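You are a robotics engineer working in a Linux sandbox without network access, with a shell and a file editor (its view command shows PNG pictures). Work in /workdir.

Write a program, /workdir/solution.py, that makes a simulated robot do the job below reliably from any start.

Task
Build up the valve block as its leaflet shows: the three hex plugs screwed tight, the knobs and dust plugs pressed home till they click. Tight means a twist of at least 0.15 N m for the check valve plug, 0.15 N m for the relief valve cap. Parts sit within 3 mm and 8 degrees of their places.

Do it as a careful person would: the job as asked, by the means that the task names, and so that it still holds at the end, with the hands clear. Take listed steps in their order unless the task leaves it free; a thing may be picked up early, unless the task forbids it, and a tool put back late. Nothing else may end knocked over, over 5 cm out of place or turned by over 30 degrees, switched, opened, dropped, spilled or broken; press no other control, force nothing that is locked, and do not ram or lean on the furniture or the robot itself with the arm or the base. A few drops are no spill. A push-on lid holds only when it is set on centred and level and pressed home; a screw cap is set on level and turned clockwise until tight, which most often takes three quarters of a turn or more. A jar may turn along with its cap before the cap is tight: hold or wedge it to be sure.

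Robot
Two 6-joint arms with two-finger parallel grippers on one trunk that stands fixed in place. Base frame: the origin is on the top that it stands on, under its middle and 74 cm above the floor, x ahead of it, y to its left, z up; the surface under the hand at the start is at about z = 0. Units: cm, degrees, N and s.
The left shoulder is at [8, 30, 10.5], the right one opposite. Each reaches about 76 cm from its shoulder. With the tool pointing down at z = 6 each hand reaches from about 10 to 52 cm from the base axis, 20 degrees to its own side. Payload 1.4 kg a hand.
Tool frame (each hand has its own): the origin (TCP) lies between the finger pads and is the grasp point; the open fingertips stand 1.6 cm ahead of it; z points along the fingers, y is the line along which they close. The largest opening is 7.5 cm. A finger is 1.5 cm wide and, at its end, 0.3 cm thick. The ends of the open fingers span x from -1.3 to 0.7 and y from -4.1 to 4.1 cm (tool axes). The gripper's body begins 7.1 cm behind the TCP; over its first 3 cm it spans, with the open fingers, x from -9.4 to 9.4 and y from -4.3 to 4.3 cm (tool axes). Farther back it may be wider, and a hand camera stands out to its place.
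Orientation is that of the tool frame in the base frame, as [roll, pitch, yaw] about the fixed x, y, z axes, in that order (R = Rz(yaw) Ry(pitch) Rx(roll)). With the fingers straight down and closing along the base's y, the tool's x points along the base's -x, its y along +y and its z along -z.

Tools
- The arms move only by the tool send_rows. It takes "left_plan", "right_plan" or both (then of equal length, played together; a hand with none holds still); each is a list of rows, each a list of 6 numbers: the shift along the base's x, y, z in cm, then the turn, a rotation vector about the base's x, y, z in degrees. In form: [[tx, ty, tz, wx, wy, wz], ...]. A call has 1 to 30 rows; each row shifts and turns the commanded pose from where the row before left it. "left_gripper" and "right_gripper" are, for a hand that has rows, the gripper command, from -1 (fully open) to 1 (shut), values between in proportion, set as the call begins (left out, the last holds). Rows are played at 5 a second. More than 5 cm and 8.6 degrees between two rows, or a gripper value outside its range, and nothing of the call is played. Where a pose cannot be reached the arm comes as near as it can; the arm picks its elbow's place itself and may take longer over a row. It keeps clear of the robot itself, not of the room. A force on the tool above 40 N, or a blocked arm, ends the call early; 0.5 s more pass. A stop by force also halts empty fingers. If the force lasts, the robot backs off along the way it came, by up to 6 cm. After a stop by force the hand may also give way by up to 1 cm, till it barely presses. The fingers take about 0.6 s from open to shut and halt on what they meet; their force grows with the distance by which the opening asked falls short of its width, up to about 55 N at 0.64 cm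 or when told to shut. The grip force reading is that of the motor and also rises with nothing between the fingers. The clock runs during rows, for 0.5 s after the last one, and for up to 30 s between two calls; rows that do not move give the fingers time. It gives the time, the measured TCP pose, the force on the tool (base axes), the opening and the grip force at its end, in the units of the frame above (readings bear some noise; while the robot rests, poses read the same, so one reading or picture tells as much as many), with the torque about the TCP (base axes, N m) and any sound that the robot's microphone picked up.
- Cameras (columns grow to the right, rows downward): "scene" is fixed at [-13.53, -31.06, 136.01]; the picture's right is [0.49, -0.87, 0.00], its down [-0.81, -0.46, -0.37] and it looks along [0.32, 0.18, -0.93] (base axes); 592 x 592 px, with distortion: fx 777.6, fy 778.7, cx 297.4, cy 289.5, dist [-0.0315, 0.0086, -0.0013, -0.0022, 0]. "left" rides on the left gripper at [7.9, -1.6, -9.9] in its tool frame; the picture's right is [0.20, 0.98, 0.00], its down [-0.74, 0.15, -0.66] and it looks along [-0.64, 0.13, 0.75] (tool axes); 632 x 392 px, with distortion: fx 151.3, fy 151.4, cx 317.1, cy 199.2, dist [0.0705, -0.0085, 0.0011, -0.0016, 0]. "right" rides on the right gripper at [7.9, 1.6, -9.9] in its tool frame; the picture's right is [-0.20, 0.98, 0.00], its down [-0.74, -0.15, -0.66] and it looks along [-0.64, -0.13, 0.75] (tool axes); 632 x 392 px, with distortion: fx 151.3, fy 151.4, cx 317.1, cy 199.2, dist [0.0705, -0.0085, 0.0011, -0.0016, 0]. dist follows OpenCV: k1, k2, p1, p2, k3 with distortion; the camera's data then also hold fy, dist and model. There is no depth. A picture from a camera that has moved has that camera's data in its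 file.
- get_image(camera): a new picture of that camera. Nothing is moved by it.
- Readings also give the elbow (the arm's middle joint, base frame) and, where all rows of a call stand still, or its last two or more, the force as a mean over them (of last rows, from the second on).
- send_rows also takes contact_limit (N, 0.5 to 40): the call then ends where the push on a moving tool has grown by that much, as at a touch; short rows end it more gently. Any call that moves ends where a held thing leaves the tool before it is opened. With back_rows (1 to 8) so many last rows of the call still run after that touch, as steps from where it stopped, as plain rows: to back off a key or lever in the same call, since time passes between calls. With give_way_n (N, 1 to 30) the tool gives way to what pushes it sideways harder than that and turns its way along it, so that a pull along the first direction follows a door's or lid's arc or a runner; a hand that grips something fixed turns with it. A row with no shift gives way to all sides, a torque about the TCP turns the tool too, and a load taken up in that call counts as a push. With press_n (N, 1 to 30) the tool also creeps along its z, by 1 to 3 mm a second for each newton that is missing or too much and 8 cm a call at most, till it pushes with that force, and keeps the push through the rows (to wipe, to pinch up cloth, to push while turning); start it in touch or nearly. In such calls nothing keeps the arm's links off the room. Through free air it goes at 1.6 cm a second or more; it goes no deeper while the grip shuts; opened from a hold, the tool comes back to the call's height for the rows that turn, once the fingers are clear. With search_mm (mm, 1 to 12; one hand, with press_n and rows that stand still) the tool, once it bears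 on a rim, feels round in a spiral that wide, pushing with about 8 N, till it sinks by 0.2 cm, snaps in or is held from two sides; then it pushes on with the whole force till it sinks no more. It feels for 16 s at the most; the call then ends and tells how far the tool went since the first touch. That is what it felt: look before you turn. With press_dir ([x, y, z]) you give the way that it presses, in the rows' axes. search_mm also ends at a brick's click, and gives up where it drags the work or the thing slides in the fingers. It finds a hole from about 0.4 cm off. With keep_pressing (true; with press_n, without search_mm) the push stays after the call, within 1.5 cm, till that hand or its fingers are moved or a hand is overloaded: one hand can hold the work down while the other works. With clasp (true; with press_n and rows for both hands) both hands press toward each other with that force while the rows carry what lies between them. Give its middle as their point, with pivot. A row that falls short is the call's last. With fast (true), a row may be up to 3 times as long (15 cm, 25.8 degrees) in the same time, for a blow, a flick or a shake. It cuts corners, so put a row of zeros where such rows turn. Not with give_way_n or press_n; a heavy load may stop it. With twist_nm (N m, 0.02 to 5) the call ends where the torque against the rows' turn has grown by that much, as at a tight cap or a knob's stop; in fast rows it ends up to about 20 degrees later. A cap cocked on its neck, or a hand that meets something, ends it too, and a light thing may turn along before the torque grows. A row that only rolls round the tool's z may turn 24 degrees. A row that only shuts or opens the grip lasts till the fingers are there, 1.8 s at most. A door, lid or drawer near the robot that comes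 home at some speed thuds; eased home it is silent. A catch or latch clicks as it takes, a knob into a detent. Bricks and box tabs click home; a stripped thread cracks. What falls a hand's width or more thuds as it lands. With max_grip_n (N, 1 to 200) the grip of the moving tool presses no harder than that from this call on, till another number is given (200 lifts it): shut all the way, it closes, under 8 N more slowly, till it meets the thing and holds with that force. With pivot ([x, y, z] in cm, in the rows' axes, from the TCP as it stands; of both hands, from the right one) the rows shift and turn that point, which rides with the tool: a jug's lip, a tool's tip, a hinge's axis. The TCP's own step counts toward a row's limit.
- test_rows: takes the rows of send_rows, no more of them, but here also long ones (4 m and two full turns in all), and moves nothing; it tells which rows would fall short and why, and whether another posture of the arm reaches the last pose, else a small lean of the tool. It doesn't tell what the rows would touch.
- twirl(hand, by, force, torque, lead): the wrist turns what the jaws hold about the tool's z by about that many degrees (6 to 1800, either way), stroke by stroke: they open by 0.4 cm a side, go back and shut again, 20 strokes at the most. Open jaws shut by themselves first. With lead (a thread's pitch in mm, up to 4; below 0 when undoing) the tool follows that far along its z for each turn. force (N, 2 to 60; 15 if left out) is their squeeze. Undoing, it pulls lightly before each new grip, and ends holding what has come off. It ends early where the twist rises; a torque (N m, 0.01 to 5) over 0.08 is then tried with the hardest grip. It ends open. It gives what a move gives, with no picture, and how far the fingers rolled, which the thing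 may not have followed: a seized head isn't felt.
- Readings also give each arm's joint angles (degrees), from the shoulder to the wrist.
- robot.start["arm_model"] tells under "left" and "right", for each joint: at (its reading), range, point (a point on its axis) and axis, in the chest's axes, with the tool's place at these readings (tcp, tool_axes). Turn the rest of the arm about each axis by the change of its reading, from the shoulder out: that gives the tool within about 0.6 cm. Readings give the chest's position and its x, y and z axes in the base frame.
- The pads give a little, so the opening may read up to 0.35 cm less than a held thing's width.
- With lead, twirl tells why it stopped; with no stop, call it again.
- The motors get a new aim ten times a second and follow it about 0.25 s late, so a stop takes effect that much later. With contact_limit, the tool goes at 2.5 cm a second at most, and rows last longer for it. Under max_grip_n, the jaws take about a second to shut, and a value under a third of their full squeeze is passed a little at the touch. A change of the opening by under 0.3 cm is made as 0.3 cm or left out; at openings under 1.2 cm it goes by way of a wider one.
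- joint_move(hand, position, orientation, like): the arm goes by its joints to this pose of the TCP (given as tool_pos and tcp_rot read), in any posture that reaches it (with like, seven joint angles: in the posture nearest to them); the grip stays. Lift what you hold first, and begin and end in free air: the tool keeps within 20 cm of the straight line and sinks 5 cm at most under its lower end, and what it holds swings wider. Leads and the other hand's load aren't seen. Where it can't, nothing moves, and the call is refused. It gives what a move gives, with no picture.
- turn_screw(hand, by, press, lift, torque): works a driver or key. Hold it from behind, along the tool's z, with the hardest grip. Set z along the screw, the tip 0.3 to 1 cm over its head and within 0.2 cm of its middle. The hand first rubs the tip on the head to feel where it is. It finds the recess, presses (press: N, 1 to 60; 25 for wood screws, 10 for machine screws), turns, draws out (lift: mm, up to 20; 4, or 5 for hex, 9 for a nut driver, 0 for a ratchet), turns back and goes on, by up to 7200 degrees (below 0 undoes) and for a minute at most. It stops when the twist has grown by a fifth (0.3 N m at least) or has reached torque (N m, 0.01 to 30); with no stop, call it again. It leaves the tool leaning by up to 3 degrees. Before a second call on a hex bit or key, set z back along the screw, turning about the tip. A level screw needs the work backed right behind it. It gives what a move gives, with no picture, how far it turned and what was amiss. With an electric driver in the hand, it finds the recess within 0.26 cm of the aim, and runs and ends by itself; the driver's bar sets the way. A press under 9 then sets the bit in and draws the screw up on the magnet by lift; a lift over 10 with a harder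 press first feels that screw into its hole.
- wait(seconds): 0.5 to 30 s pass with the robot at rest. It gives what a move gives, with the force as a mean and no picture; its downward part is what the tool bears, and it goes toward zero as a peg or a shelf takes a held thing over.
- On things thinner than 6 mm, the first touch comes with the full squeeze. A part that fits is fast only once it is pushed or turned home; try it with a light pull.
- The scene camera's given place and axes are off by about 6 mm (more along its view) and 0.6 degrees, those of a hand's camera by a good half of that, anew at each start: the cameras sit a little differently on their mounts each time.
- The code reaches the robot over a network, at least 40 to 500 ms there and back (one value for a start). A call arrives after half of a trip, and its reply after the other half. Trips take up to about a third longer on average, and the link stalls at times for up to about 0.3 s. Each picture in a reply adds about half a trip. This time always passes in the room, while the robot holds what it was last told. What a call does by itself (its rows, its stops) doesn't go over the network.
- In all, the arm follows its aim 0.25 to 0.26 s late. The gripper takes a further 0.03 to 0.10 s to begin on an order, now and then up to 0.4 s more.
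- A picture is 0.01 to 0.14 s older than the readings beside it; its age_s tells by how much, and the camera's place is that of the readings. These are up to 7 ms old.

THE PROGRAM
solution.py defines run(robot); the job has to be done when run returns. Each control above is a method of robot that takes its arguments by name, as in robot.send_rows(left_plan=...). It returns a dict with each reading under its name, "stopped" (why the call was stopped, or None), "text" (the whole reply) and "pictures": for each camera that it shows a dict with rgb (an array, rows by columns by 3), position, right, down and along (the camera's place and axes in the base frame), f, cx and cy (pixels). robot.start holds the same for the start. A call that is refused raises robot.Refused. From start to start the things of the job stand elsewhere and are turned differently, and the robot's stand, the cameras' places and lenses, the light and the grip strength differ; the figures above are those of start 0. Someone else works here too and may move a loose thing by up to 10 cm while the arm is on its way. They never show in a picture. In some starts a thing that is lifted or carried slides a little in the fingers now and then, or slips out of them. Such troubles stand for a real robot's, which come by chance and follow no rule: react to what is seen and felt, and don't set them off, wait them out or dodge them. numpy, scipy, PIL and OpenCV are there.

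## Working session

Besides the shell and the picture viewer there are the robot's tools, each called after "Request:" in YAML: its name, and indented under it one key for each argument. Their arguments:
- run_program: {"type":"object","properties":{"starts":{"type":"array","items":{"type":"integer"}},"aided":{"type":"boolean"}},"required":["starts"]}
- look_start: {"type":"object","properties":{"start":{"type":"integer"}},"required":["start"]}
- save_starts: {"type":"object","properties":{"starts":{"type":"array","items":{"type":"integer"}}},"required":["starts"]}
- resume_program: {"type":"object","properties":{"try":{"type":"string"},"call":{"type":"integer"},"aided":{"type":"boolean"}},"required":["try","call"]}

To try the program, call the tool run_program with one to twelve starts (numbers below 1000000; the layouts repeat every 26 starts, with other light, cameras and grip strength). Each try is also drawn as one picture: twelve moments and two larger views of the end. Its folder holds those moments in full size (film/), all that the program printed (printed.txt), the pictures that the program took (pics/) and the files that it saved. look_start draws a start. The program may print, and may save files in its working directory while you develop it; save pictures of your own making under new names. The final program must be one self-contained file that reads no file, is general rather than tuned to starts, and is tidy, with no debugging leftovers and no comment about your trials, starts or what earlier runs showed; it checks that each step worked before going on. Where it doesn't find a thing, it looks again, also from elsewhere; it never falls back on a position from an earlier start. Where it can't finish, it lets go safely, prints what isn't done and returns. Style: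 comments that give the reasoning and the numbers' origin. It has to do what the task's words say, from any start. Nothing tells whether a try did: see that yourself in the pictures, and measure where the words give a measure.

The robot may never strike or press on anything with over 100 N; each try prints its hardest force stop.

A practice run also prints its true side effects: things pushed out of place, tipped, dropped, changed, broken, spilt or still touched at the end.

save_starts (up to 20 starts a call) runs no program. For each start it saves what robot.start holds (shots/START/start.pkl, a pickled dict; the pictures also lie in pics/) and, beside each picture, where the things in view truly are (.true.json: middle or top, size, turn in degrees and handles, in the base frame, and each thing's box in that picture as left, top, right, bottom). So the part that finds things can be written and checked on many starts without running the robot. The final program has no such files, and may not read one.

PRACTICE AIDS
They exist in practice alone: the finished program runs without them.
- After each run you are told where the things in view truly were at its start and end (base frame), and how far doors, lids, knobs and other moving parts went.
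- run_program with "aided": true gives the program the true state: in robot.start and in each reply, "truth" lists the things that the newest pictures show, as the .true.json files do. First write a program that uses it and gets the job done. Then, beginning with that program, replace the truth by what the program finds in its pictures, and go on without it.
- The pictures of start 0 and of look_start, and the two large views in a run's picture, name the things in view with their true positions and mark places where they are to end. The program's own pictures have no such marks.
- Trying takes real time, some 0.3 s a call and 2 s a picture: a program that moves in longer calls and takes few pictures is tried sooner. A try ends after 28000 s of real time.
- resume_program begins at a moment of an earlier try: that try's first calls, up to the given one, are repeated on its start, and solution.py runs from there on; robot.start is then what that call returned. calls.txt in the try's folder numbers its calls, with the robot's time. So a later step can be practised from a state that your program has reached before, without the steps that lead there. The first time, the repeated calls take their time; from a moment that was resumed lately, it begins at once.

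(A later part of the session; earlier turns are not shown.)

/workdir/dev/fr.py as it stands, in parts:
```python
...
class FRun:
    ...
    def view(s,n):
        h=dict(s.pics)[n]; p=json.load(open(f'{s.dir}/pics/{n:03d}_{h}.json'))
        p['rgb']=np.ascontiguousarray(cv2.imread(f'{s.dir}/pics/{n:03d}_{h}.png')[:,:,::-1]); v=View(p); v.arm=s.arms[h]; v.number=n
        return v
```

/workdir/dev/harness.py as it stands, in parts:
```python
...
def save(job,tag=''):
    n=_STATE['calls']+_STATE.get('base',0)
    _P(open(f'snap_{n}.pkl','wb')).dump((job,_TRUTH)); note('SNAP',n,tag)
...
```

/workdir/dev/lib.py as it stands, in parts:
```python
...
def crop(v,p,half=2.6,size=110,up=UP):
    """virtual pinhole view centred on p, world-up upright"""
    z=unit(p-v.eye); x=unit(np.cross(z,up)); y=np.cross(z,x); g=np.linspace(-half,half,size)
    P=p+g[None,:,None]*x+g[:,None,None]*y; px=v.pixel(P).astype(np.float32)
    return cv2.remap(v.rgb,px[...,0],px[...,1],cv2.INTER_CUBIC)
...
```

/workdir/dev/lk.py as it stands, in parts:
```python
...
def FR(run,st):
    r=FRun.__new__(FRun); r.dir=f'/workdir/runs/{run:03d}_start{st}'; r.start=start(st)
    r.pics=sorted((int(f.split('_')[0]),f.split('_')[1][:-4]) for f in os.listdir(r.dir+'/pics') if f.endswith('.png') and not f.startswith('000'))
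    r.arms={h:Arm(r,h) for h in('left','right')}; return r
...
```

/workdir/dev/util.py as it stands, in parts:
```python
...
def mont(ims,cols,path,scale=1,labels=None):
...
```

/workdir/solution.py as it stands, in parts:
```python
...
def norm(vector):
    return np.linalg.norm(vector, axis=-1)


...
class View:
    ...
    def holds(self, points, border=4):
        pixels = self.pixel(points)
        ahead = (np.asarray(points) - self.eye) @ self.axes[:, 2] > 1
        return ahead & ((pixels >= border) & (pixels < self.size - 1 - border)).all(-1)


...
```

Request:
run_program:
  starts: [332,333,334,335,336,337,338,339,340,341]

```text
start 332: the program ran to its end; ended at 2027 s after 1004 calls; force stops 0; side effects: none; picture: runs/045_start332/film.png
truly, at the start (base frame, cm): steel ball middle [44.1, 17.0, 1.0], turned 23.0 degrees; check spring middle [36.6, 3.5, 1.0], turned -25.0 degrees; check valve o-ring middle [22.3, 22.2, 2.9], turned -90.0 degrees; return spring middle [41.2, -6.7, 1.1], turned -67.0 degrees; valve spool middle [39.7, 16.0, 4.5], turned -90.0 degrees; steel ball middle [34.9, -22.7, 1.0], turned 82.0 degrees; check spring middle [15.8, -25.8, 1.0], turned -83.0 degrees; check valve o-ring middle [22.3, -42.6, 2.9], turned -90.0 degrees; return spring middle [34.4, -8.9, 1.1], turned -2.0 degrees; valve spool middle [39.7, -36.4, 4.5], turned -90.0 degrees; relief poppet middle [13.7, 2.8, 0.9], turned 107.0 degrees; relief spring middle [12.3, 22.5, 1.4], turned -112.0 degrees; relief valve o-ring middle [33.9, -42.6, 2.9], turned -90.0 degrees; check valve plug middle [12.4, 15.4, 1.4], turned 128.0 degrees; spool knob middle [36.5, 22.4, 3.1], turned 60.0 degrees; dust plug middle [39.0, -12.7,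 1.2], turned 56.0 degrees
truly, at the end (base frame, cm): valve spool middle [28.7, -6.9, 6.7], turned -125.0 degrees; valve spool middle [28.7, -13.5, 6.7], turned -20.0 degrees; check valve plug middle [23.6, -3.6, 6.6], turned 121.0 degrees; spool knob middle [28.7, -6.9, 10.7], turned 10.0 degrees; dust plug middle [28.7, -0.7, 6.7], turned 55.0 degrees; check valve plug middle [23.6, -16.8, 6.6], turned 102.0 degrees; spool knob middle [28.7, -13.5, 10.7], turned -154.0 degrees; dust plug middle [28.7, -19.7, 6.7], turned 42.0 degrees; relief valve cap middle [23.6, -10.2, 6.8], turned 111.0 degrees; plain bush middle [24.2, 39.5, 2.6], turned -90.0 degrees; dowel pin middle [24.2, 45.7, 3.0], turned -90.0 degrees; plain bush middle [24.2, 33.3, 2.6], turned -90.0 degrees; thick washer middle [30.4, 45.7, 2.9], turned -90.0 degrees; flanged bush middle [30.4, 39.5, 1.6], turned -90.0 degrees; blind bush middle [30.4, 33.3, 1.6], turned -90.0 degrees; valve parts board middle [31.1, -36.4, 1.5], turned -90.0 degrees
The valve block is built up.

start 333: the program ran to its end; ended at 2263 s after 1167 calls; force stops 0; side effects: none; picture: runs/045_start333/film.png
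truly, at the start (base frame, cm): steel ball middle [37.6, 14.7, 2.8], turned -128.0 degrees; check spring middle [28.4, 26.2, 2.8], turned -121.0 degrees; check valve o-ring middle [22.7, 27.5, 2.9], turned -90.0 degrees; return spring middle [16.8, -4.3, 1.1], turned 2.0 degrees; valve spool middle [40.1, 21.3, 4.5], turned -90.0 degrees; steel ball middle [16.5, -35.2, 1.0], turned 112.0 degrees; check spring middle [37.0, -14.8, 1.0], turned -158.0 degrees; check valve o-ring middle [22.3, -37.6, 2.9], turned -90.0 degrees; return spring middle [18.8, -41.8, 1.1], turned -17.0 degrees; valve spool middle [39.7, -31.4, 4.5], turned -90.0 degrees; relief poppet middle [15.9, 30.2, 0.9], turned -49.0 degrees; relief spring middle [25.1, 11.2, 1.4], turned 0.0 degrees; relief valve o-ring middle [33.9, -37.6, 2.9], turned -90.0 degrees; check valve plug middle [40.0, -5.5, 1.4], turned -56.0 degrees; spool knob middle [46.8, 21.9, 1.3], turned 31.0 degrees; dust plug middle [41.8, -12.3, 1.2], turned 172.0 degrees
truly, at the end (base frame, cm): valve spool middle [28.7, -1.9, 6.7], turned -50.0 degrees; valve spool middle [28.7, -8.5, 6.7], turned -51.0 degrees; check valve plug middle [23.6, 1.4, 6.6], turned 120.0 degrees; spool knob middle [28.7, -1.9, 10.7], turned -19.0 degrees; dust plug middle [28.7, 4.3, 6.7], turned -137.0 degrees; check valve plug middle [23.6, -11.8, 6.6], turned -52.0 degrees; spool knob middle [28.7, -8.5, 10.7], turned 180.0 degrees; dust plug middle [28.7, -14.7, 6.7], turned -143.0 degrees; relief valve cap middle [23.6, -5.2, 6.8], turned -131.0 degrees; plain bush middle [24.2, 38.3, 2.6], turned -90.0 degrees; plain bush middle [24.2, 44.5, 2.6], turned -90.0 degrees; valve parts board middle [31.1, -31.0, 1.5], turned -89.0 degrees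; blind bush middle [30.4, 38.3, 1.6], turned -90.0 degrees; dowel pin middle [24.2, 50.7, 3.0], turned -90.0 degrees; flanged bush middle [30.4, 44.5, 1.6], turned -90.0 degrees; thick washer middle [30.4, 50.7, 2.9], turned -90.0 degrees
Setback with the relief poppet: the relief poppet has left the fingers.
Setback with the relief valve o-ring: the relief valve o-ring has left the fingers.
Setback with the check valve plug: the check valve plug has left the fingers.
The valve block is built up.

start 334: the program ran to its end; ended at 2136 s after 978 calls; force stops 0; side effects: none; picture: runs/045_start334/film.png
truly, at the start (base frame, cm): steel ball middle [17.4, -6.9, 1.0], turned -155.0 degrees; check spring middle [15.3, 16.3, 1.0], turned 89.0 degrees; check valve o-ring middle [22.2, 21.8, 2.9], turned -94.0 degrees; return spring middle [18.2, 27.6, 1.1], turned 156.0 degrees; valve spool middle [39.1, 14.2, 4.5], turned -94.0 degrees; steel ball middle [12.7, -41.0, 1.0], turned 1.0 degrees; check spring middle [18.2, -34.2, 1.0], turned -59.0 degrees; check valve o-ring middle [22.3, -42.6, 2.9], turned -90.0 degrees; return spring middle [14.4, -16.9, 1.1], turned -131.0 degrees; valve spool middle [39.7, -36.4, 4.5], turned -90.0 degrees; relief poppet middle [41.2, -12.5, 0.9], turned 8.0 degrees; relief spring middle [15.6, 9.7, 1.4], turned -111.0 degrees; relief valve o-ring middle [33.9, -42.6, 2.9], turned -90.0 degrees; check valve plug middle [33.4, 14.2, 3.2], turned 88.0 degrees; spool knob middle [33.0, 28.9, 1.3], turned 36.0 degrees; dust plug middle [12.3, -0.8, 1.2], turned 46.0 degrees
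truly, at the end (base frame, cm): valve spool middle [28.7, -6.9, 6.7], turned -138.0 degrees; valve spool middle [28.7, -13.5, 6.7], turned -40.0 degrees; check valve plug middle [23.6, -3.6, 6.6], turned 83.0 degrees; spool knob middle [28.7, -6.9, 10.7], turned -41.0 degrees; dust plug middle [28.7, -0.7, 6.7], turned 17.0 degrees; check valve plug middle [23.6, -16.8, 6.6], turned -113.0 degrees; spool knob middle [28.7, -13.5, 10.7], turned -132.0 degrees; dust plug middle [28.7, -19.7, 6.7], turned -28.0 degrees; relief valve cap middle [23.6, -10.2, 6.8], turned 72.0 degrees; plain bush middle [24.2, 39.5, 2.6], turned -90.0 degrees; dowel pin middle [24.2, 45.7, 3.0], turned -90.0 degrees; plain bush middle [24.2, 33.3, 2.6], turned -90.0 degrees; flanged bush middle [30.4, 39.5, 1.6], turned -90.0 degrees; thick washer middle [30.4, 45.7, 2.9], turned -90.0 degrees; blind bush middle [30.4, 33.3, 1.6], turned -90.0 degrees; dowel pin middle [24.2, 51.9, 3.0], turned -90.0 degrees
The valve block is built up.

start 335: the program ran to its end; ended at 2159 s after 998 calls; force stops 0; side effects: none; picture: runs/045_start335/film.png
truly, at the start (base frame, cm): steel ball middle [40.9, 19.9, 2.8], turned -71.0 degrees; check valve o-ring middle [21.5, 32.1, 2.9], turned -91.0 degrees; return spring middle [34.0, 12.7, 1.1], turned 52.0 degrees; valve spool middle [38.8, 25.6, 4.5], turned -91.0 degrees; steel ball middle [46.0, -7.3, 1.0], turned 140.0 degrees; check spring middle [16.4, -27.5, 1.0], turned -76.0 degrees; check valve o-ring middle [22.3, -32.6, 2.9], turned -90.0 degrees; return spring middle [31.5, -26.0, 2.9], turned 134.0 degrees; valve spool middle [39.7, -26.4, 4.5], turned -90.0 degrees; relief poppet middle [15.9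, 8.8, 0.9], turned 116.0 degrees; relief spring middle [24.3, 26.6, 3.2], turned -37.0 degrees; relief valve o-ring middle [33.9, -32.6, 2.9], turned -90.0 degrees; check valve plug middle [14.8, 24.6, 1.4], turned -143.0 degrees; spool knob middle [43.2, 32.7, 1.3], turned -34.0 degrees; dust plug middle [40.5, 5.6, 1.2], turned 85.0 degrees; dust plug middle [43.3, 11.2, 1.2], turned 97.0 degrees
truly, at the end (base frame, cm): valve spool middle [28.7, 3.1, 6.7], turned -131.0 degrees; valve spool middle [28.7, -3.5, 6.7], turned -53.0 degrees; check valve plug middle [23.6, 6.4, 6.6], turned -175.0 degrees; spool knob middle [28.7, 3.1, 10.7], turned -83.0 degrees; dust plug middle [28.7, 9.3, 6.7], turned 93.0 degrees; check valve plug middle [23.6, -6.8, 6.6], turned 109.0 degrees; spool knob middle [28.7, -3.5, 10.7], turned -4.0 degrees; dust plug middle [28.7, -9.7, 6.7], turned 107.0 degrees; relief valve cap middle [23.6, -0.2, 6.8], turned 85.0 degrees; plain bush middle [24.2, 43.3, 2.6], turned -90.0 degrees; blind bush middle [30.4, 43.3, 1.6], turned -90.0 degrees; plain bush middle [24.2, 49.5, 2.6], turned -90.0 degrees; valve parts board middle [31.3, -26.2, 1.5], turned -90.0 degrees; flanged bush middle [30.4, 49.5, 1.6], turned -90.0 degrees; shaft cap middle [36.4, 43.3, 2.5], turned -90.0 degrees; shaft seal middle [36.6, 49.5, 2.2], turned -90.0 degrees
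The valve block is built up.

start 336: the program ran to its end; ended at 2154 s after 1046 calls; force stops 0; side effects: none; picture: runs/045_start336/film.png
truly, at the start (base frame, cm): steel ball middle [33.8, -6.1, 1.0], turned -151.0 degrees; check spring middle [41.7, 7.4, 1.0], turned -104.0 degrees; check valve o-ring middle [22.7, 27.4, 2.9], turned -92.0 degrees; return spring middle [40.4, -6.0, 1.1], turned -17.0 degrees; valve spool middle [39.9, 20.7, 4.5], turned -92.0 degrees; steel ball middle [33.3, -20.5, 1.0], turned 113.0 degrees; check spring middle [43.6, -37.8, 1.0], turned -69.0 degrees; check valve o-ring middle [22.3, -37.6, 2.9], turned -90.0 degrees; return spring middle [12.7, -17.7, 1.1], turned -36.0 degrees; valve spool middle [39.7, -31.4, 4.5], turned -90.0 degrees; relief poppet middle [32.6, 10.7, 1.0], turned 99.0 degrees; relief spring middle [43.3, 30.8, 1.0], turned 138.0 degrees; relief valve o-ring middle [33.9, -37.6, 2.9], turned -90.0 degrees; check valve plug middle [17.4, 16.5, 1.4], turned -76.0 degrees; spool knob middle [39.0, 15.7, 3.1], turned -27.0 degrees; dust plug middle [17.4, 35.3, 1.2], turned -168.0 degrees
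truly, at the end (base frame, cm): valve spool middle [28.7, -1.9, 6.7], turned -150.0 degrees; valve spool middle [28.7, -8.5, 6.7], turned -51.0 degrees; check valve plug middle [23.6, 1.4, 6.6], turned -97.0 degrees; spool knob middle [28.7, -1.9, 10.7], turned -125.0 degrees; dust plug middle [28.7, 4.3, 6.7], turned 90.0 degrees; check valve plug middle [23.6, -11.8, 6.6], turned 100.0 degrees; spool knob middle [28.7, -8.5, 10.7], turned 151.0 degrees; dust plug middle [28.7, -14.7, 6.7], turned 34.0 degrees; relief valve cap middle [23.6, -5.2, 6.8], turned 77.0 degrees; plain bush middle [24.2, 38.3, 2.6], turned -90.0 degrees; plain bush middle [24.2, 44.5, 2.6], turned -90.0 degrees; blind bush middle [30.4, 38.3, 1.6], turned -90.0 degrees; flanged bush middle [30.4, 44.5, 1.6], turned -90.0 degrees; dowel pin middle [24.2, 50.7, 3.0], turned -90.0 degrees; valve parts board middle [31.0, -31.4, 1.5], turned -90.0 degrees; thick washer middle [30.4, 50.7, 2.9], turned -90.0 degrees
The valve block is built up.

start 337: the program ran to its end; ended at 2100 s after 937 calls; force stops 0; side effects: none; picture: runs/045_start337/film.png
truly, at the start (base frame, cm): steel ball middle [29.3, 23.3, 2.8], turned -33.0 degrees; check spring middle [34.2, 12.2, 1.0], turned 66.0 degrees; check valve o-ring middle [21.8, 33.8, 2.9], turned -88.0 degrees; return spring middle [19.5, -3.7, 1.1], turned -52.0 degrees; valve spool middle [39.4, 28.2, 4.5], turned -88.0 degrees; steel ball middle [37.3, 5.4, 1.0], turned 16.0 degrees; check spring middle [17.0, -15.7, 1.0], turned -130.0 degrees; return spring middle [29.8, -24.2, 2.9], turned -75.0 degrees; valve spool middle [36.0, -30.8, 4.5], turned -100.0 degrees; relief poppet middle [24.0,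 21.2, 2.7], turned -99.0 degrees; relief spring middle [13.6, 11.2, 1.4], turned -14.0 degrees; relief valve o-ring middle [29.2, -35.9, 2.9], turned -100.0 degrees; check valve plug middle [46.9, 29.0, 1.4], turned -105.0 degrees; spool knob middle [14.0, 17.6, 1.3], turned -96.0 degrees; dust plug middle [42.3, 12.8, 1.2], turned -72.0 degrees; check valve plug middle [34.8, -2.0, 1.4], turned 161.0 degrees
truly, at the end (base frame, cm): valve spool middle [28.7, 3.1, 6.7], turned -131.0 degrees; valve spool middle [28.7, -3.5, 6.7], turned -52.0 degrees; check valve plug middle [23.6, 6.4, 6.6], turned -170.0 degrees; spool knob middle [28.7, 3.1, 10.7], turned -76.0 degrees; dust plug middle [28.7, 9.3, 6.7], turned -32.0 degrees; check valve plug middle [23.6, -6.8, 6.6], turned 170.0 degrees; spool knob middle [28.7, -3.5, 10.7], turned -167.0 degrees; dust plug middle [28.7, -9.7, 6.7], turned 164.0 degrees; relief valve cap middle [23.6, -0.2, 6.8], turned -179.0 degrees; plain bush middle [24.2, 43.3, 2.6], turned -90.0 degrees; valve parts board middle [27.5, -29.6, 1.5], turned -99.0 degrees; plain bush middle [24.2, 49.5, 2.6], turned -90.0 degrees; blind bush middle [30.4, 43.3, 1.6], turned -90.0 degrees; flanged bush middle [30.4, 49.5, 1.6], turned -90.0 degrees; shaft cap middle [36.4, 43.3, 2.5], turned -90.0 degrees; valve parts board middle [30.7, 28.0, 1.5], turned -88.0 degrees
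The valve block is built up.

start 338: the program ran to its end; ended at 2700 s after 1223 calls; force stops 0; side effects: none; picture: runs/045_start338/film.png
truly, at the start (base frame, cm): steel ball middle [47.6, 26.6, 1.0], turned 126.0 degrees; check spring middle [39.7, 36.6, 1.0], turned -165.0 degrees; check valve o-ring middle [22.3, 32.2, 2.9], turned -90.0 degrees; return spring middle [32.5, 8.5, 1.1], turned 88.0 degrees; valve spool middle [39.7, 26.0, 4.5], turned -90.0 degrees; steel ball middle [33.1, -23.4, 2.8], turned 1.0 degrees; check spring middle [18.4, 4.3, 1.0], turned 58.0 degrees; check valve o-ring middle [22.3, -32.6, 2.9], turned -90.0 degrees; return spring middle [32.0, -41.7, 1.1], turned 22.0 degrees; valve spool middle [39.7, -26.4, 4.5], turned -90.0 degrees; relief poppet middle [26.7, 19.3, 2.7], turned -86.0 degrees; relief spring middle [18.0, 34.5, 1.4], turned -23.0 degrees; relief valve o-ring middle [33.9, -32.6, 2.9], turned -90.0 degrees; check valve plug middle [20.4, 25.1, 3.2], turned -30.0 degrees; spool knob middle [37.7, 14.0, 1.3], turned -94.0 degrees; dust plug middle [30.5, 36.5, 1.2], turned -164.0 degrees
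truly, at the end (base frame, cm): valve spool middle [28.7, 3.1, 6.7], turned -159.0 degrees; valve spool middle [28.7, -3.5, 6.7], turned -50.0 degrees; check valve plug middle [23.6, 6.4, 6.6], turned -81.0 degrees; spool knob middle [28.7, 3.1, 10.7], turned -113.0 degrees; dust plug middle [28.7, 9.3, 6.7], turned 62.0 degrees; check valve plug middle [23.6, -6.8, 6.6], turned -68.0 degrees; spool knob middle [28.7, -3.5, 10.7], turned 131.0 degrees; dust plug middle [28.7, -9.7, 6.7], turned -65.0 degrees; relief valve cap middle [23.6, -0.2, 6.8], turned 120.0 degrees; plain bush middle [24.2, 43.3, 2.6], turned -90.0 degrees; valve parts board middle [31.1, -26.7, 1.5], turned -90.0 degrees; plain bush middle [24.2, 49.5, 2.6], turned -90.0 degrees; blind bush middle [30.4, 43.3, 1.6], turned -90.0 degrees; flanged bush middle [30.4, 49.5, 1.6], turned -90.0 degrees; dowel pin middle [24.2, 55.7, 3.0], turned -90.0 degrees; shaft seal middle [36.6, 49.5, 2.2], turned -90.0 degrees
Setback with the check valve plug: the fingers shut to 0.0 cm, which is no check valve plug.
Setback with the check valve plug: the fingers shut to 0.0 cm, which is no check valve plug.
Setback with the check valve plug: the check valve plug has left the fingers.
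The valve block is built up.

start 339: the program ran to its end; ended at 1973 s after 1025 calls; force stops 0; side effects: none; picture: runs/045_start339/film.png
truly, at the start (base frame, cm): steel ball middle [33.0, 6.2, 1.0], turned -57.0 degrees; check spring middle [40.2, 19.7, 1.0], turned -162.0 degrees; check valve o-ring middle [22.3, 37.2, 2.9], turned -90.0 degrees; return spring middle [48.5, 28.2, 1.1], turned -3.0 degrees; valve spool middle [39.7, 31.0, 4.5], turned -90.0 degrees; steel ball middle [21.5, 18.3, 1.0], turned -49.0 degrees; check spring middle [39.0, -27.1, 2.8], turned 141.0 degrees; check valve o-ring middle [21.6, -27.4, 2.9], turned -84.0 degrees; valve spool middle [38.3, -19.3, 4.5], turned -84.0 degrees; relief poppet middle [40.5, -0.9, 0.9], turned -11.0 degrees; relief spring middle [44.5, 40.7, 1.0], turned -85.0 degrees; relief valve o-ring middle [33.2, -26.1, 2.9], turned -84.0 degrees; check valve plug middle [13.0, -2.2, 1.4], turned -8.0 degrees; spool knob middle [40.0, 15.3, 1.3], turned -89.0 degrees; dust plug middle [13.4, 31.3, 1.2], turned -163.0 degrees; check valve plug middle [18.9, -21.1, 3.2], turned 63.0 degrees
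truly, at the end (base frame, cm): valve spool middle [28.7, 8.1, 6.7], turned -139.0 degrees; valve spool middle [28.7, 1.5, 6.7], turned -54.0 degrees; check valve plug middle [23.6, 11.4, 6.6], turned 9.0 degrees; spool knob middle [28.7, 8.1, 10.7], turned -107.0 degrees; dust plug middle [28.7, 14.3, 6.7], turned 113.0 degrees; check valve plug middle [23.6, -1.8, 6.6], turned 109.0 degrees; spool knob middle [28.7, 1.5, 10.7], turned -179.0 degrees; dust plug middle [28.7, -4.7, 6.7], turned -139.0 degrees; relief valve cap middle [23.6, 4.8, 6.8], turned 117.0 degrees; plain bush middle [24.2, 48.3, 2.6], turned -90.0 degrees; blind bush middle [30.4, 48.3, 1.6], turned -90.0 degrees; valve parts board middle [29.6, -20.2, 1.5], turned -83.0 degrees; valve parts board middle [31.3, 30.8, 1.5], turned -91.0 degrees; plain bush middle [24.2, 54.5, 2.6], turned -90.0 degrees; shaft cap middle [36.4, 48.3, 2.5], turned -90.0 degrees; shaft seal middle [36.6, 54.5, 2.2], turned -90.0 degrees
The valve block is built up.

start 340: the program ran to its end; ended at 1854 s after 954 calls; force stops 0; side effects: none; picture: runs/045_start340/film.png
truly, at the start (base frame, cm): steel ball middle [12.7, -1.1, 1.0], turned 154.0 degrees; check spring middle [34.9, 9.2, 1.0], turned 122.0 degrees; check valve o-ring middle [21.7, 27.5, 2.9], turned -89.0 degrees; return spring middle [18.5, 34.5, 1.1], turned 127.0 degrees; valve spool middle [39.2, 21.5, 4.5], turned -89.0 degrees; steel ball middle [20.6, -20.4, 1.0], turned 38.0 degrees; check spring middle [40.4, -36.7, 2.8], turned -136.0 degrees; check valve o-ring middle [22.3, -37.6, 2.9], turned -90.0 degrees; return spring middle [34.4, 1.6, 1.1], turned 64.0 degrees; valve spool middle [39.7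, -31.4, 4.5], turned -90.0 degrees; relief poppet middle [41.2, 6.7, 0.9], turned -168.0 degrees; relief spring middle [46.0, 23.4, 1.4], turned -88.0 degrees; relief valve o-ring middle [33.9, -37.6, 2.9], turned -90.0 degrees; check valve plug middle [12.4, 13.4, 1.4], turned -30.0 degrees; spool knob middle [35.1, 31.9, 1.3], turned -13.0 degrees; dust plug middle [16.8, 1.9, 1.2], turned -179.0 degrees
truly, at the end (base frame, cm): valve spool middle [28.7, -1.9, 6.7], turned -123.0 degrees; valve spool middle [28.7, -8.5, 6.7], turned -51.0 degrees; check valve plug middle [23.6, 1.4, 6.6], turned -16.0 degrees; spool knob middle [28.7, -1.9, 10.7], turned -153.0 degrees; dust plug middle [28.7, 4.3, 6.7], turned -128.0 degrees; check valve plug middle [23.6, -11.8, 6.6], turned -29.0 degrees; spool knob middle [28.7, -8.5, 10.7], turned -116.0 degrees; dust plug middle [28.7, -14.7, 6.7], turned 141.0 degrees; relief valve cap middle [23.6, -5.2, 6.8], turned 170.0 degrees; plain bush middle [24.2, 38.3, 2.6], turned -90.0 degrees; plain bush middle [24.2, 44.5, 2.6], turned -90.0 degrees; valve parts board middle [31.0, -31.5, 1.5], turned -90.0 degrees; blind bush middle [30.4, 38.3, 1.6], turned -90.0 degrees; dowel pin middle [24.2, 50.7, 3.0], turned -90.0 degrees; flanged bush middle [30.4, 44.5, 1.6], turned -90.0 degrees; thick washer middle [30.4, 50.7, 2.9], turned -90.0 degrees
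The valve block is built up.

start 341: the program ran to its end; ended at 2027 s after 976 calls; force stops 0; side effects: none; picture: runs/045_start341/film.png
truly, at the start (base frame, cm): steel ball middle [33.1, 29.5, 2.8], turned 54.0 degrees; check valve o-ring middle [20.8, 30.7, 2.9], turned -84.0 degrees; return spring middle [41.0, 12.7, 1.1], turned 79.0 degrees; valve spool middle [38.7, 26.5, 4.5], turned -84.0 degrees; steel ball middle [48.9, -26.3, 1.0], turned -39.0 degrees; check spring middle [40.7, -38.2, 1.0], turned -169.0 degrees; check valve o-ring middle [19.1, -31.6, 2.9], turned -93.0 degrees; return spring middle [33.6, 6.7, 1.1], turned -5.0 degrees; valve spool middle [36.8, -26.4, 4.5], turned -93.0 degrees; relief poppet middle [25.7, 22.5, 2.7], turned 32.0 degrees; relief spring middle [47.1, 27.1, 1.4], turned -50.0 degrees; relief valve o-ring middle [30.7, -32.3, 2.9], turned -93.0 degrees; check valve plug middle [34.5, -12.4, 1.4], turned 74.0 degrees; spool knob middle [32.1, 24.3, 3.1], turned 170.0 degrees; dust plug middle [14.5, 20.2, 1.2], turned 121.0 degrees; check valve plug middle [24.3, -40.5, 1.4], turned -85.0 degrees
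truly, at the end (base frame, cm): valve spool middle [28.7, 3.1, 6.7], turned -64.0 degrees; valve spool middle [28.7, -3.5, 6.7], turned -53.0 degrees; check valve plug middle [23.6, 6.4, 6.6], turned 130.0 degrees; spool knob middle [28.7, 3.1, 10.7], turned -130.0 degrees; dust plug middle [28.7, 9.3, 6.7], turned 90.0 degrees; check valve plug middle [23.6, -6.8, 6.6], turned -35.0 degrees; spool knob middle [28.7, -3.5, 10.7], turned -176.0 degrees; dust plug middle [28.7, -9.7, 6.7], turned -142.0 degrees; relief valve cap middle [23.6, -0.2, 6.8], turned -93.0 degrees; valve parts board middle [28.2, -26.3, 1.5], turned -92.0 degrees; blind bush middle [30.4, 43.3, 1.6], turned -90.0 degrees; valve parts board middle [30.0, 25.7, 1.5], turned -84.0 degrees; pump parts board middle [33.5, 52.6, 1.5], turned -90.0 degrees; chain sprocket middle [42.6, 43.7, 2.4], turned -90.0 degrees; valve block leaflet middle [55.8, -0.9, 13.3], turned -86.0 degrees
The valve block is built up.
```

```bash
cd /workdir && cmp solution.py dev/final_045.py && echo "solution.py is the build that ran"; ls runs/045_start333 runs/045_start333/film; for s in 332 333 334 335 336 337 338 339 340 341; do echo "== $s"; cat runs/045_start$s/printed.txt; done; tail -5 runs/045_start333/calls.txt | cut -c1-250; python -c "
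from PIL import Image; print(Image.open('runs/045_start333/film.png').size)"
```

```text
solution.py is the build that ran
runs/045_start333:
calls.txt
film
film.png
pics
printed.txt
solution.py

runs/045_start333/film:
00_0s.png
01_59s.png
02_118s.png
03_229s.png
04_358s.png
05_549s.png
06_760s.png
07_990s.png
08_1228s.png
09_1514s.png
10_1863s.png
11_2263s.png
== 332
The valve block is built up.
== 333
Setback with the relief poppet: the relief poppet has left the fingers.
Setback with the relief valve o-ring: the relief valve o-ring has left the fingers.
Setback with the check valve plug: the check valve plug has left the fingers.
The valve block is built up.
== 334
The valve block is built up.
== 335
The valve block is built up.
== 336
The valve block is built up.
== 337
The valve block is built up.
== 338
Setback with the check valve plug: the fingers shut to 0.0 cm, which is no check valve plug.
Setback with the check valve plug: the fingers shut to 0.0 cm, which is no check valve plug.
Setback with the check valve plug: the check valve plug has left the fingers.
The valve block is built up.
== 339
The valve block is built up.
== 340
The valve block is built up.
== 341
The valve block is built up.
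1163 2255.3 s send_rows
1164 2257.9 s send_rows
1165 2259.5 s send_rows
1166 2261.1 s send_rows
1167 2262.7 s send_rows
(1280, 1000)
```

View /workdir/runs/045_start333/film.png

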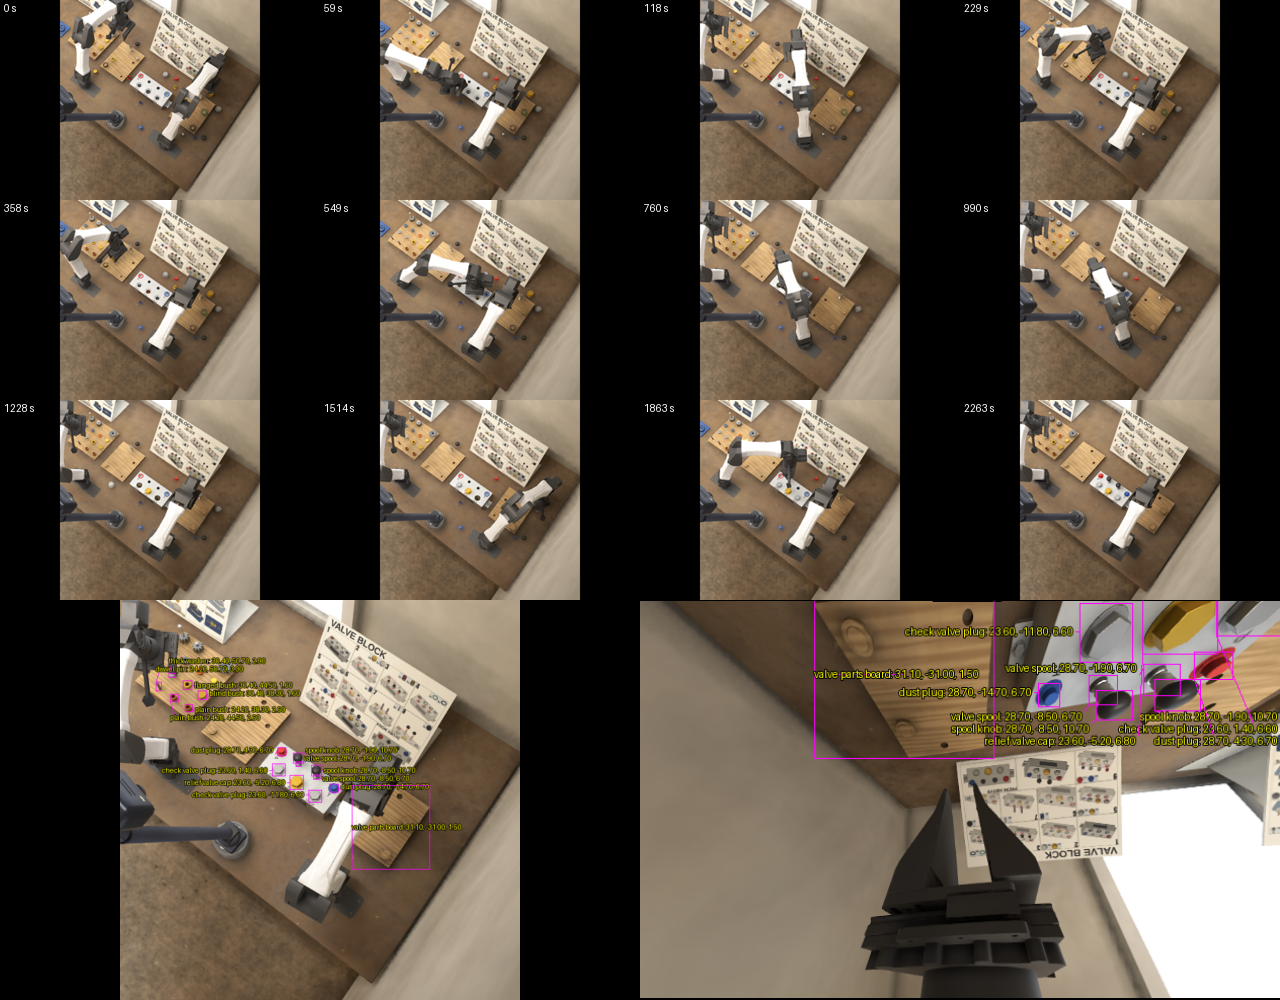

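```bash
cd /workdir && export OMP_NUM_THREADS=1 && python - <<'E'
from PIL import Image, ImageDraw
import glob
for name,starts in (('a',range(332,338)),('b',range(338,342))):
    ims=[]
    for s in starts:
        im=Image.open(sorted(glob.glob(f'runs/045_start{s}/film/*.png'))[-1]).convert('RGB')
        ImageDraw.Draw(im).text((8,8),str(s),fill=(255,255,0)); ims.append(im)
    w,h=ims[0].size; c=3 if len(ims)>4 else 2
    M=Image.new('RGB',(w*c,h*2))
    for i,im in enumerate(ims): M.paste(im,(i%c*w,i//c*h))
    M.save(f'v/end_{name}.png'); print(M.size)
E
ls runs/045_start338/pics | wc -l; ls runs/045_start338/pics | tail -4; cat dev/lk.py; sed -n 1,40p dev/fr.py
```

```text
(1920, 800)
(1280, 800)
426
991_left.json
991_left.png
993_left.json
993_left.png
from fr import *
def FR(run,st):
    r=FRun.__new__(FRun); r.dir=f'/workdir/runs/{run:03d}_start{st}'; r.start=start(st)
    r.pics=sorted((int(f.split('_')[0]),f.split('_')[1][:-4]) for f in os.listdir(r.dir+'/pics') if f.endswith('.png') and not f.startswith('000'))
    r.arms={h:Arm(r,h) for h in('left','right')}; return r
def looks(run,st,a,b,p,half=8,most=6,size=190):
    r=FR(run,st); p=np.array(p,float); V=[r.view(n) for n,h in r.pics if a<=n<=b]
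    V=[v for v in V if v.holds(p,30)]; V=sorted(sorted(V,key=lambda v:norm(v.eye-p))[:most],key=lambda v:v.number)
    return [crop(v,p,half,size) for v in V],[f'{st} {v.number}' for v in V]
if __name__=='__main__':
    I,L=[],[]
    for a in sys.argv[1:]:
        x=[float(t) for t in a.split(':')]; i,l=looks(*map(int,x[:4]),x[4:7],*(x[7:8])); I+=i;L+=l
    mont(I,6,'../v/a.png',1,L)
"""helpers for runs of the final build (no log): pictures by call number, fitted to the block"""
from lib import *
import json
class FRun:
    def __init__(s,run,st):
        s.dir=f'/workdir/runs/{run:03d}_start{st}'; s.start=start(st)
        s.pics=sorted((int(f.split('_')[0]),f.split('_')[1][:-4]) for f in os.listdir(s.dir+'/pics') if f.endswith('.png') and not f.startswith('000'))
        s.calls=[l.split() for l in open(s.dir+'/calls.txt')]
        s.arms={h:Arm(s,h) for h in('left','right')}
    def view(s,n):
        h=dict(s.pics)[n]; p=json.load(open(f'{s.dir}/pics/{n:03d}_{h}.json'))
        p['rgb']=np.ascontiguousarray(cv2.imread(f'{s.dir}/pics/{n:03d}_{h}.png')[:,:,::-1]); v=View(p); v.arm=s.arms[h]; v.number=n
        return v
```

View /workdir/v/end_a.png

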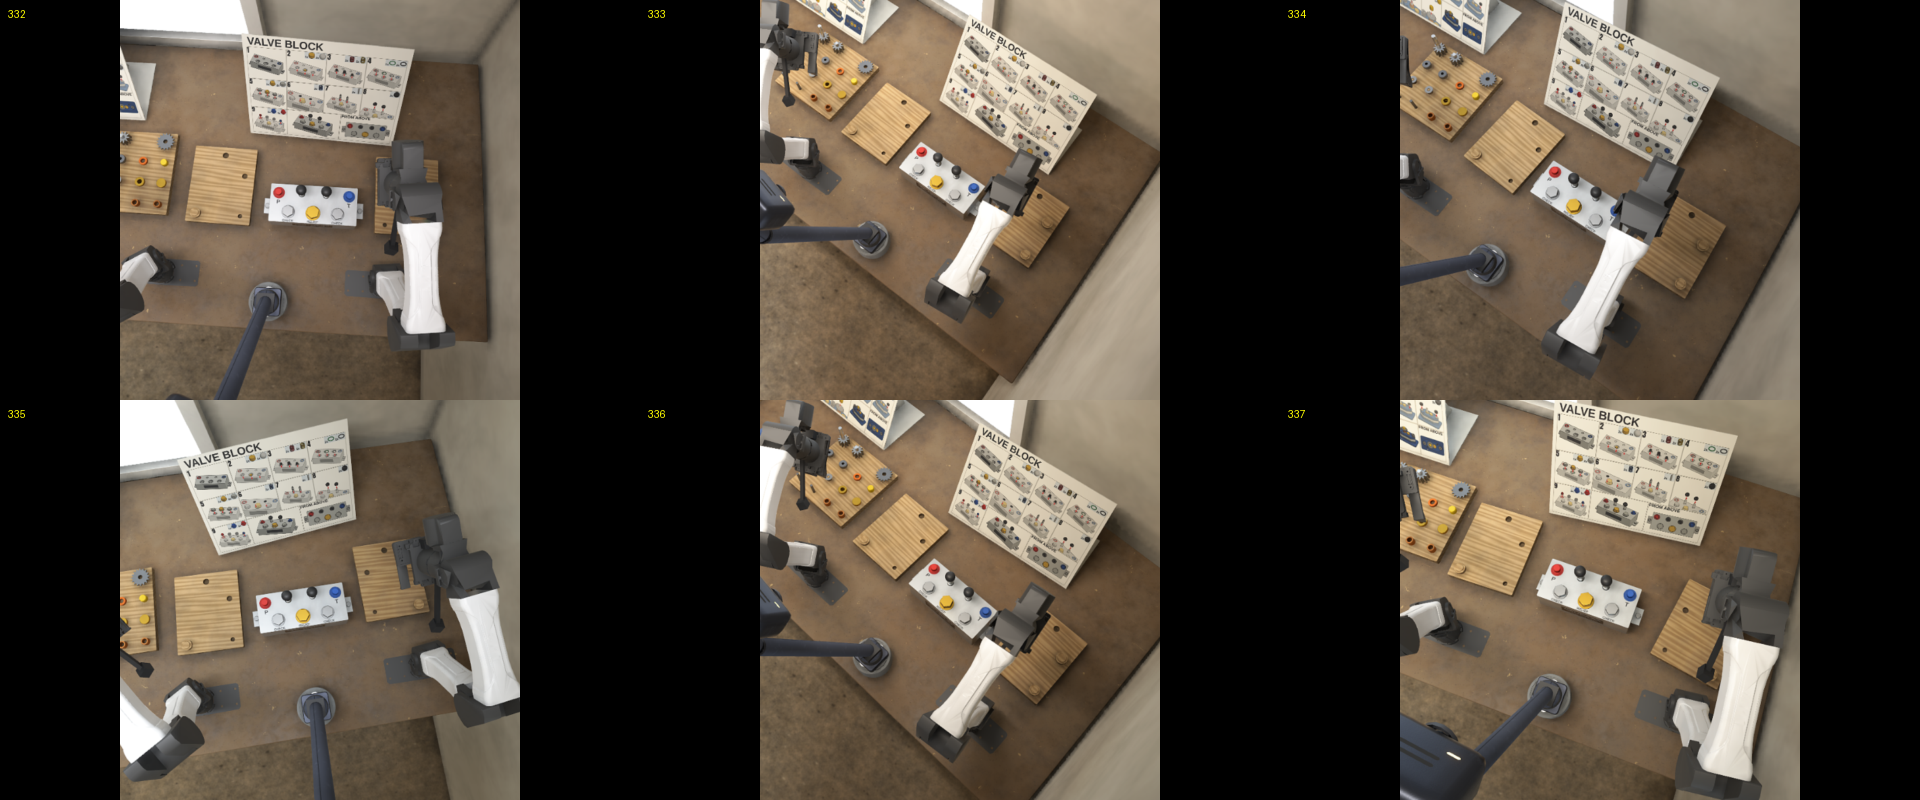

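View /workdir/v/end_b.png

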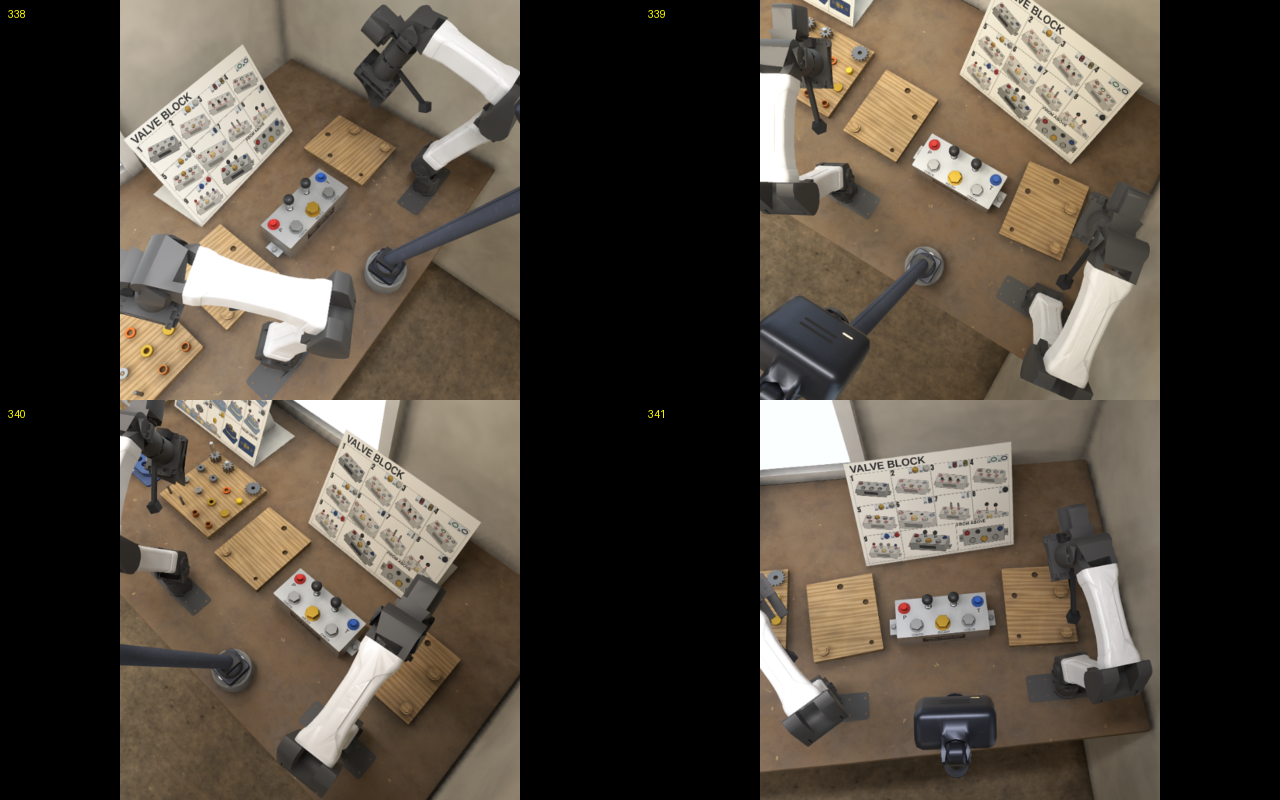

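```bash
cd /workdir/dev && export OMP_NUM_THREADS=1 && cat > inner.py <<'E'
from lk import *
Y={332:-10.2,333:-5.2,334:-10.2,335:-.2,336:-5.2,337:-.2,338:-.2,339:4.8,340:-5.2,341:-.2}
I,L=[],[]
for st,y in Y.items():
    r=FR(45,st); p=np.array([23.6,y,6.5]); C=[]
    for n,h in r.pics:
        if h=='scene': continue
        v=r.view(n)
        if norm(v.eye-p)<26 and v.holds(p,30):
            c=np.asarray(crop(v,p,3.5,60)).astype(int)
            if ((c[...,1]>c[...,0]+18)&(c[...,1]>c[...,2]+8)).sum()>25: C.append(v)
    for v in C[-3:-1]: I.append(crop(v,p,10,320)); L.append(f'{st} {v.number}')
mont(I,5,'../v/a.png',1,L); print(L)
E
python inner.py; cd ..; grep -n -i "start [0-9]\|run [0-9]\|trial\|debug\|TODO\|earlier run\|open(\|pickle\|truth\|/workdir" solution.py | head; sed -n 1,45p solution.py
```

```text
['332 352', '332 354', '333 448', '333 450', '334 356', '334 365', '335 373', '335 376', '336 450', '336 453', '337 345', '337 347', '338 375', '338 378', '339 395', '339 404', '340 379', '340 381', '341 377', '341 379']
793:            def misfit(trial):
794:                off = ((start.moved(trial, start.eye).pixel(points) - found) * normal).sum(1)
797:                             0.5 * trial / scale]
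856:                key=lambda trial: contrast(np.array(trial, float)))
862:        def misfit(trial):
863:            off = [((arm.in_tool(view, trial).pixel(outline.points) - found) * normal).sum(1)
866:            return np.concatenate(off + [0.5 * trial / scale])
886:    def adopt(trial):
887:        for arm, errors in zip(arms, trial[3:].reshape(-1, 9)):
891:    def misfit(trial):
"""Builds up the valve block in the order of its leaflet.

The holes leave about a millimetre of room, while the arms' readings are off by several. So each
arm is first calibrated against the block with its hand camera. Then the bench is surveyed, and
each part is looked at again, taken, stood upright if need be, lowered into its hole and checked
there by sight, feel or sound. A step that fails is tried anew from a fresh look.

Units are cm, degrees and N. A pose is a position and a rotation matrix in the base frame.
"""
import copy
import re
from collections import namedtuple
from contextlib import suppress
from functools import cache, partial
from itertools import product

import cv2
import numpy as np
from scipy.ndimage import map_coordinates
from scipy.optimize import least_squares, linear_sum_assignment
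from scipy.sparse.csgraph import dijkstra
from scipy.spatial.transform import Rotation

UP = np.array([0.0, 0.0, 1.0])
DOWN = np.diag([-1.0, 1.0, -1.0])  # fingers straight down, closing along the base's y


class Trouble(Exception):
    """A step did not work; the caller may look again and try anew."""


class Dropped(Trouble):
    """A held part has left the fingers."""


# A fit that is left without data, as by a blocked view, is a reason to look again as well.
SETBACKS = (Trouble, ValueError, IndexError, cv2.error)


def turn(vector):
    """Rotation matrices of rotation vectors in degrees (any leading shape)."""
    vector = np.asarray(vector, float)
    flat = Rotation.from_rotvec(vector.reshape(-1, 3), degrees=True).as_matrix()
    return flat.reshape(vector.shape[:-1] + (3, 3))
```

View /workdir/v/a.png

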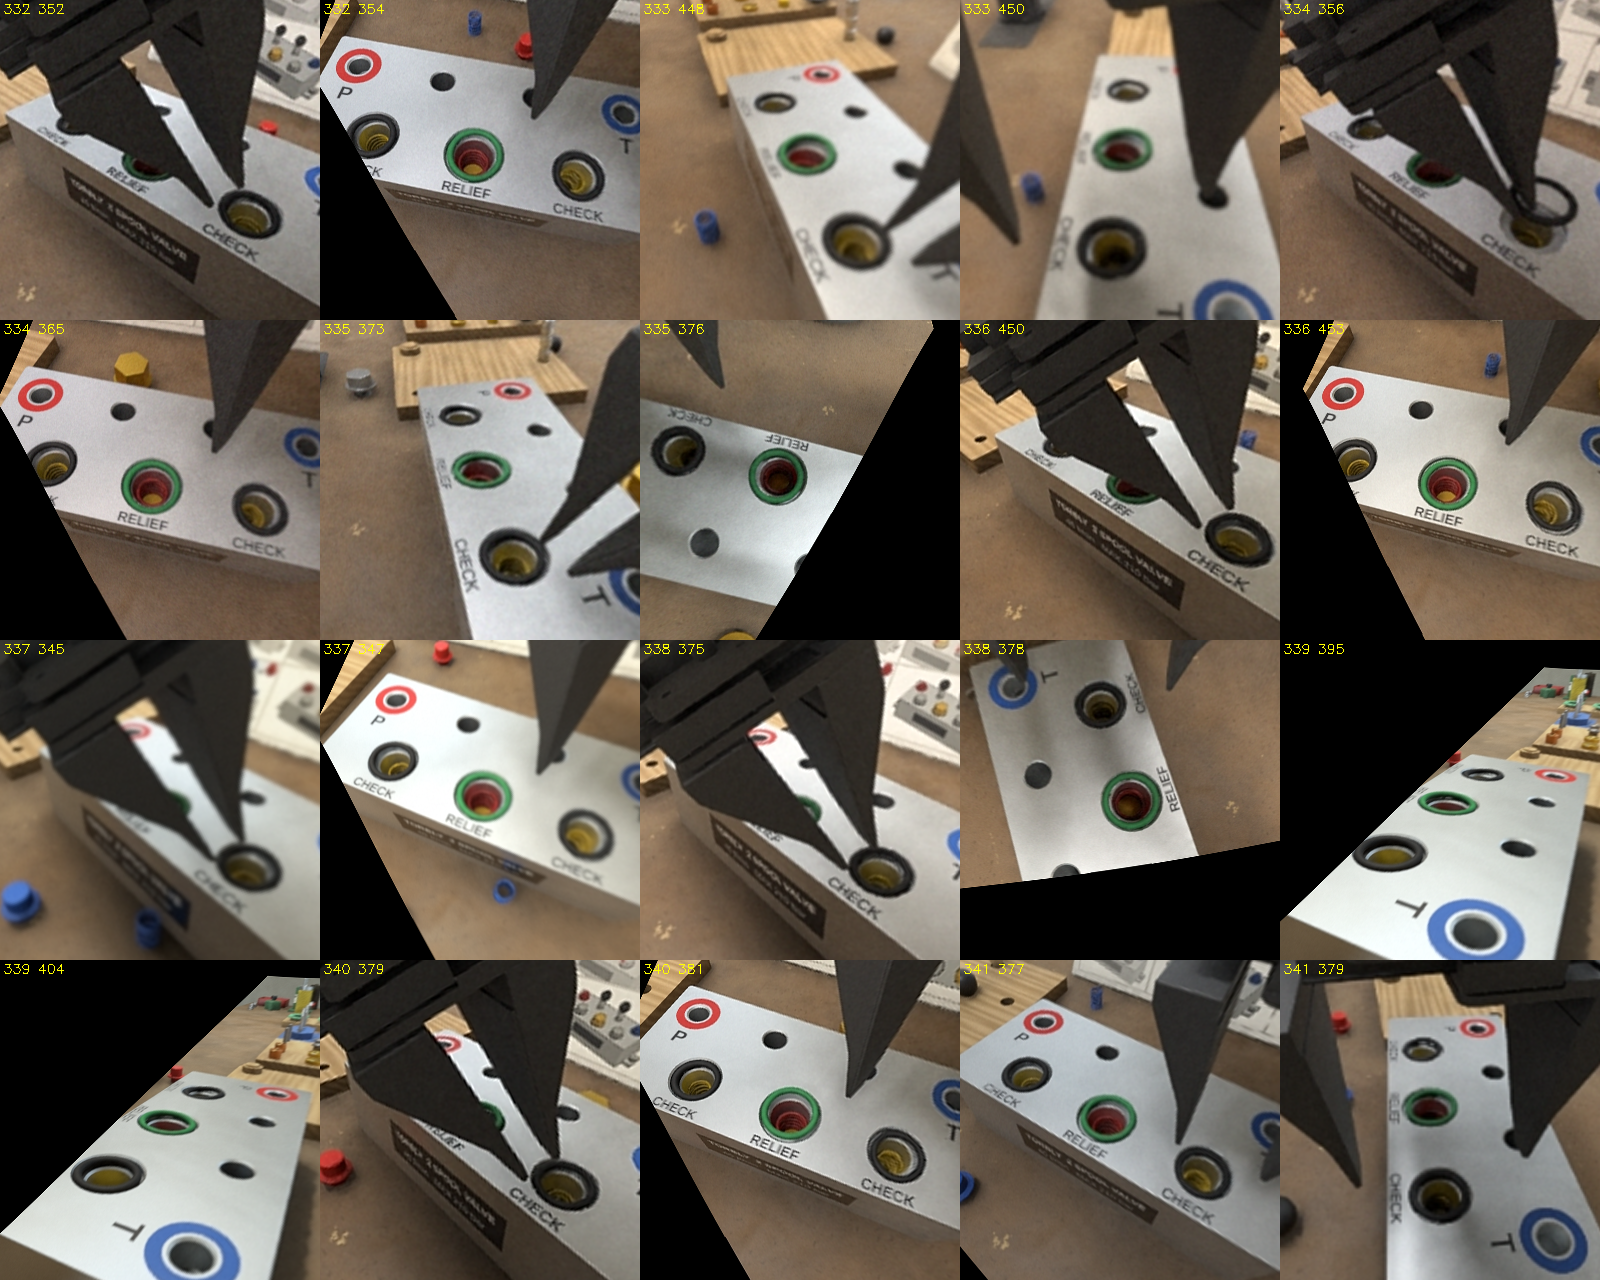

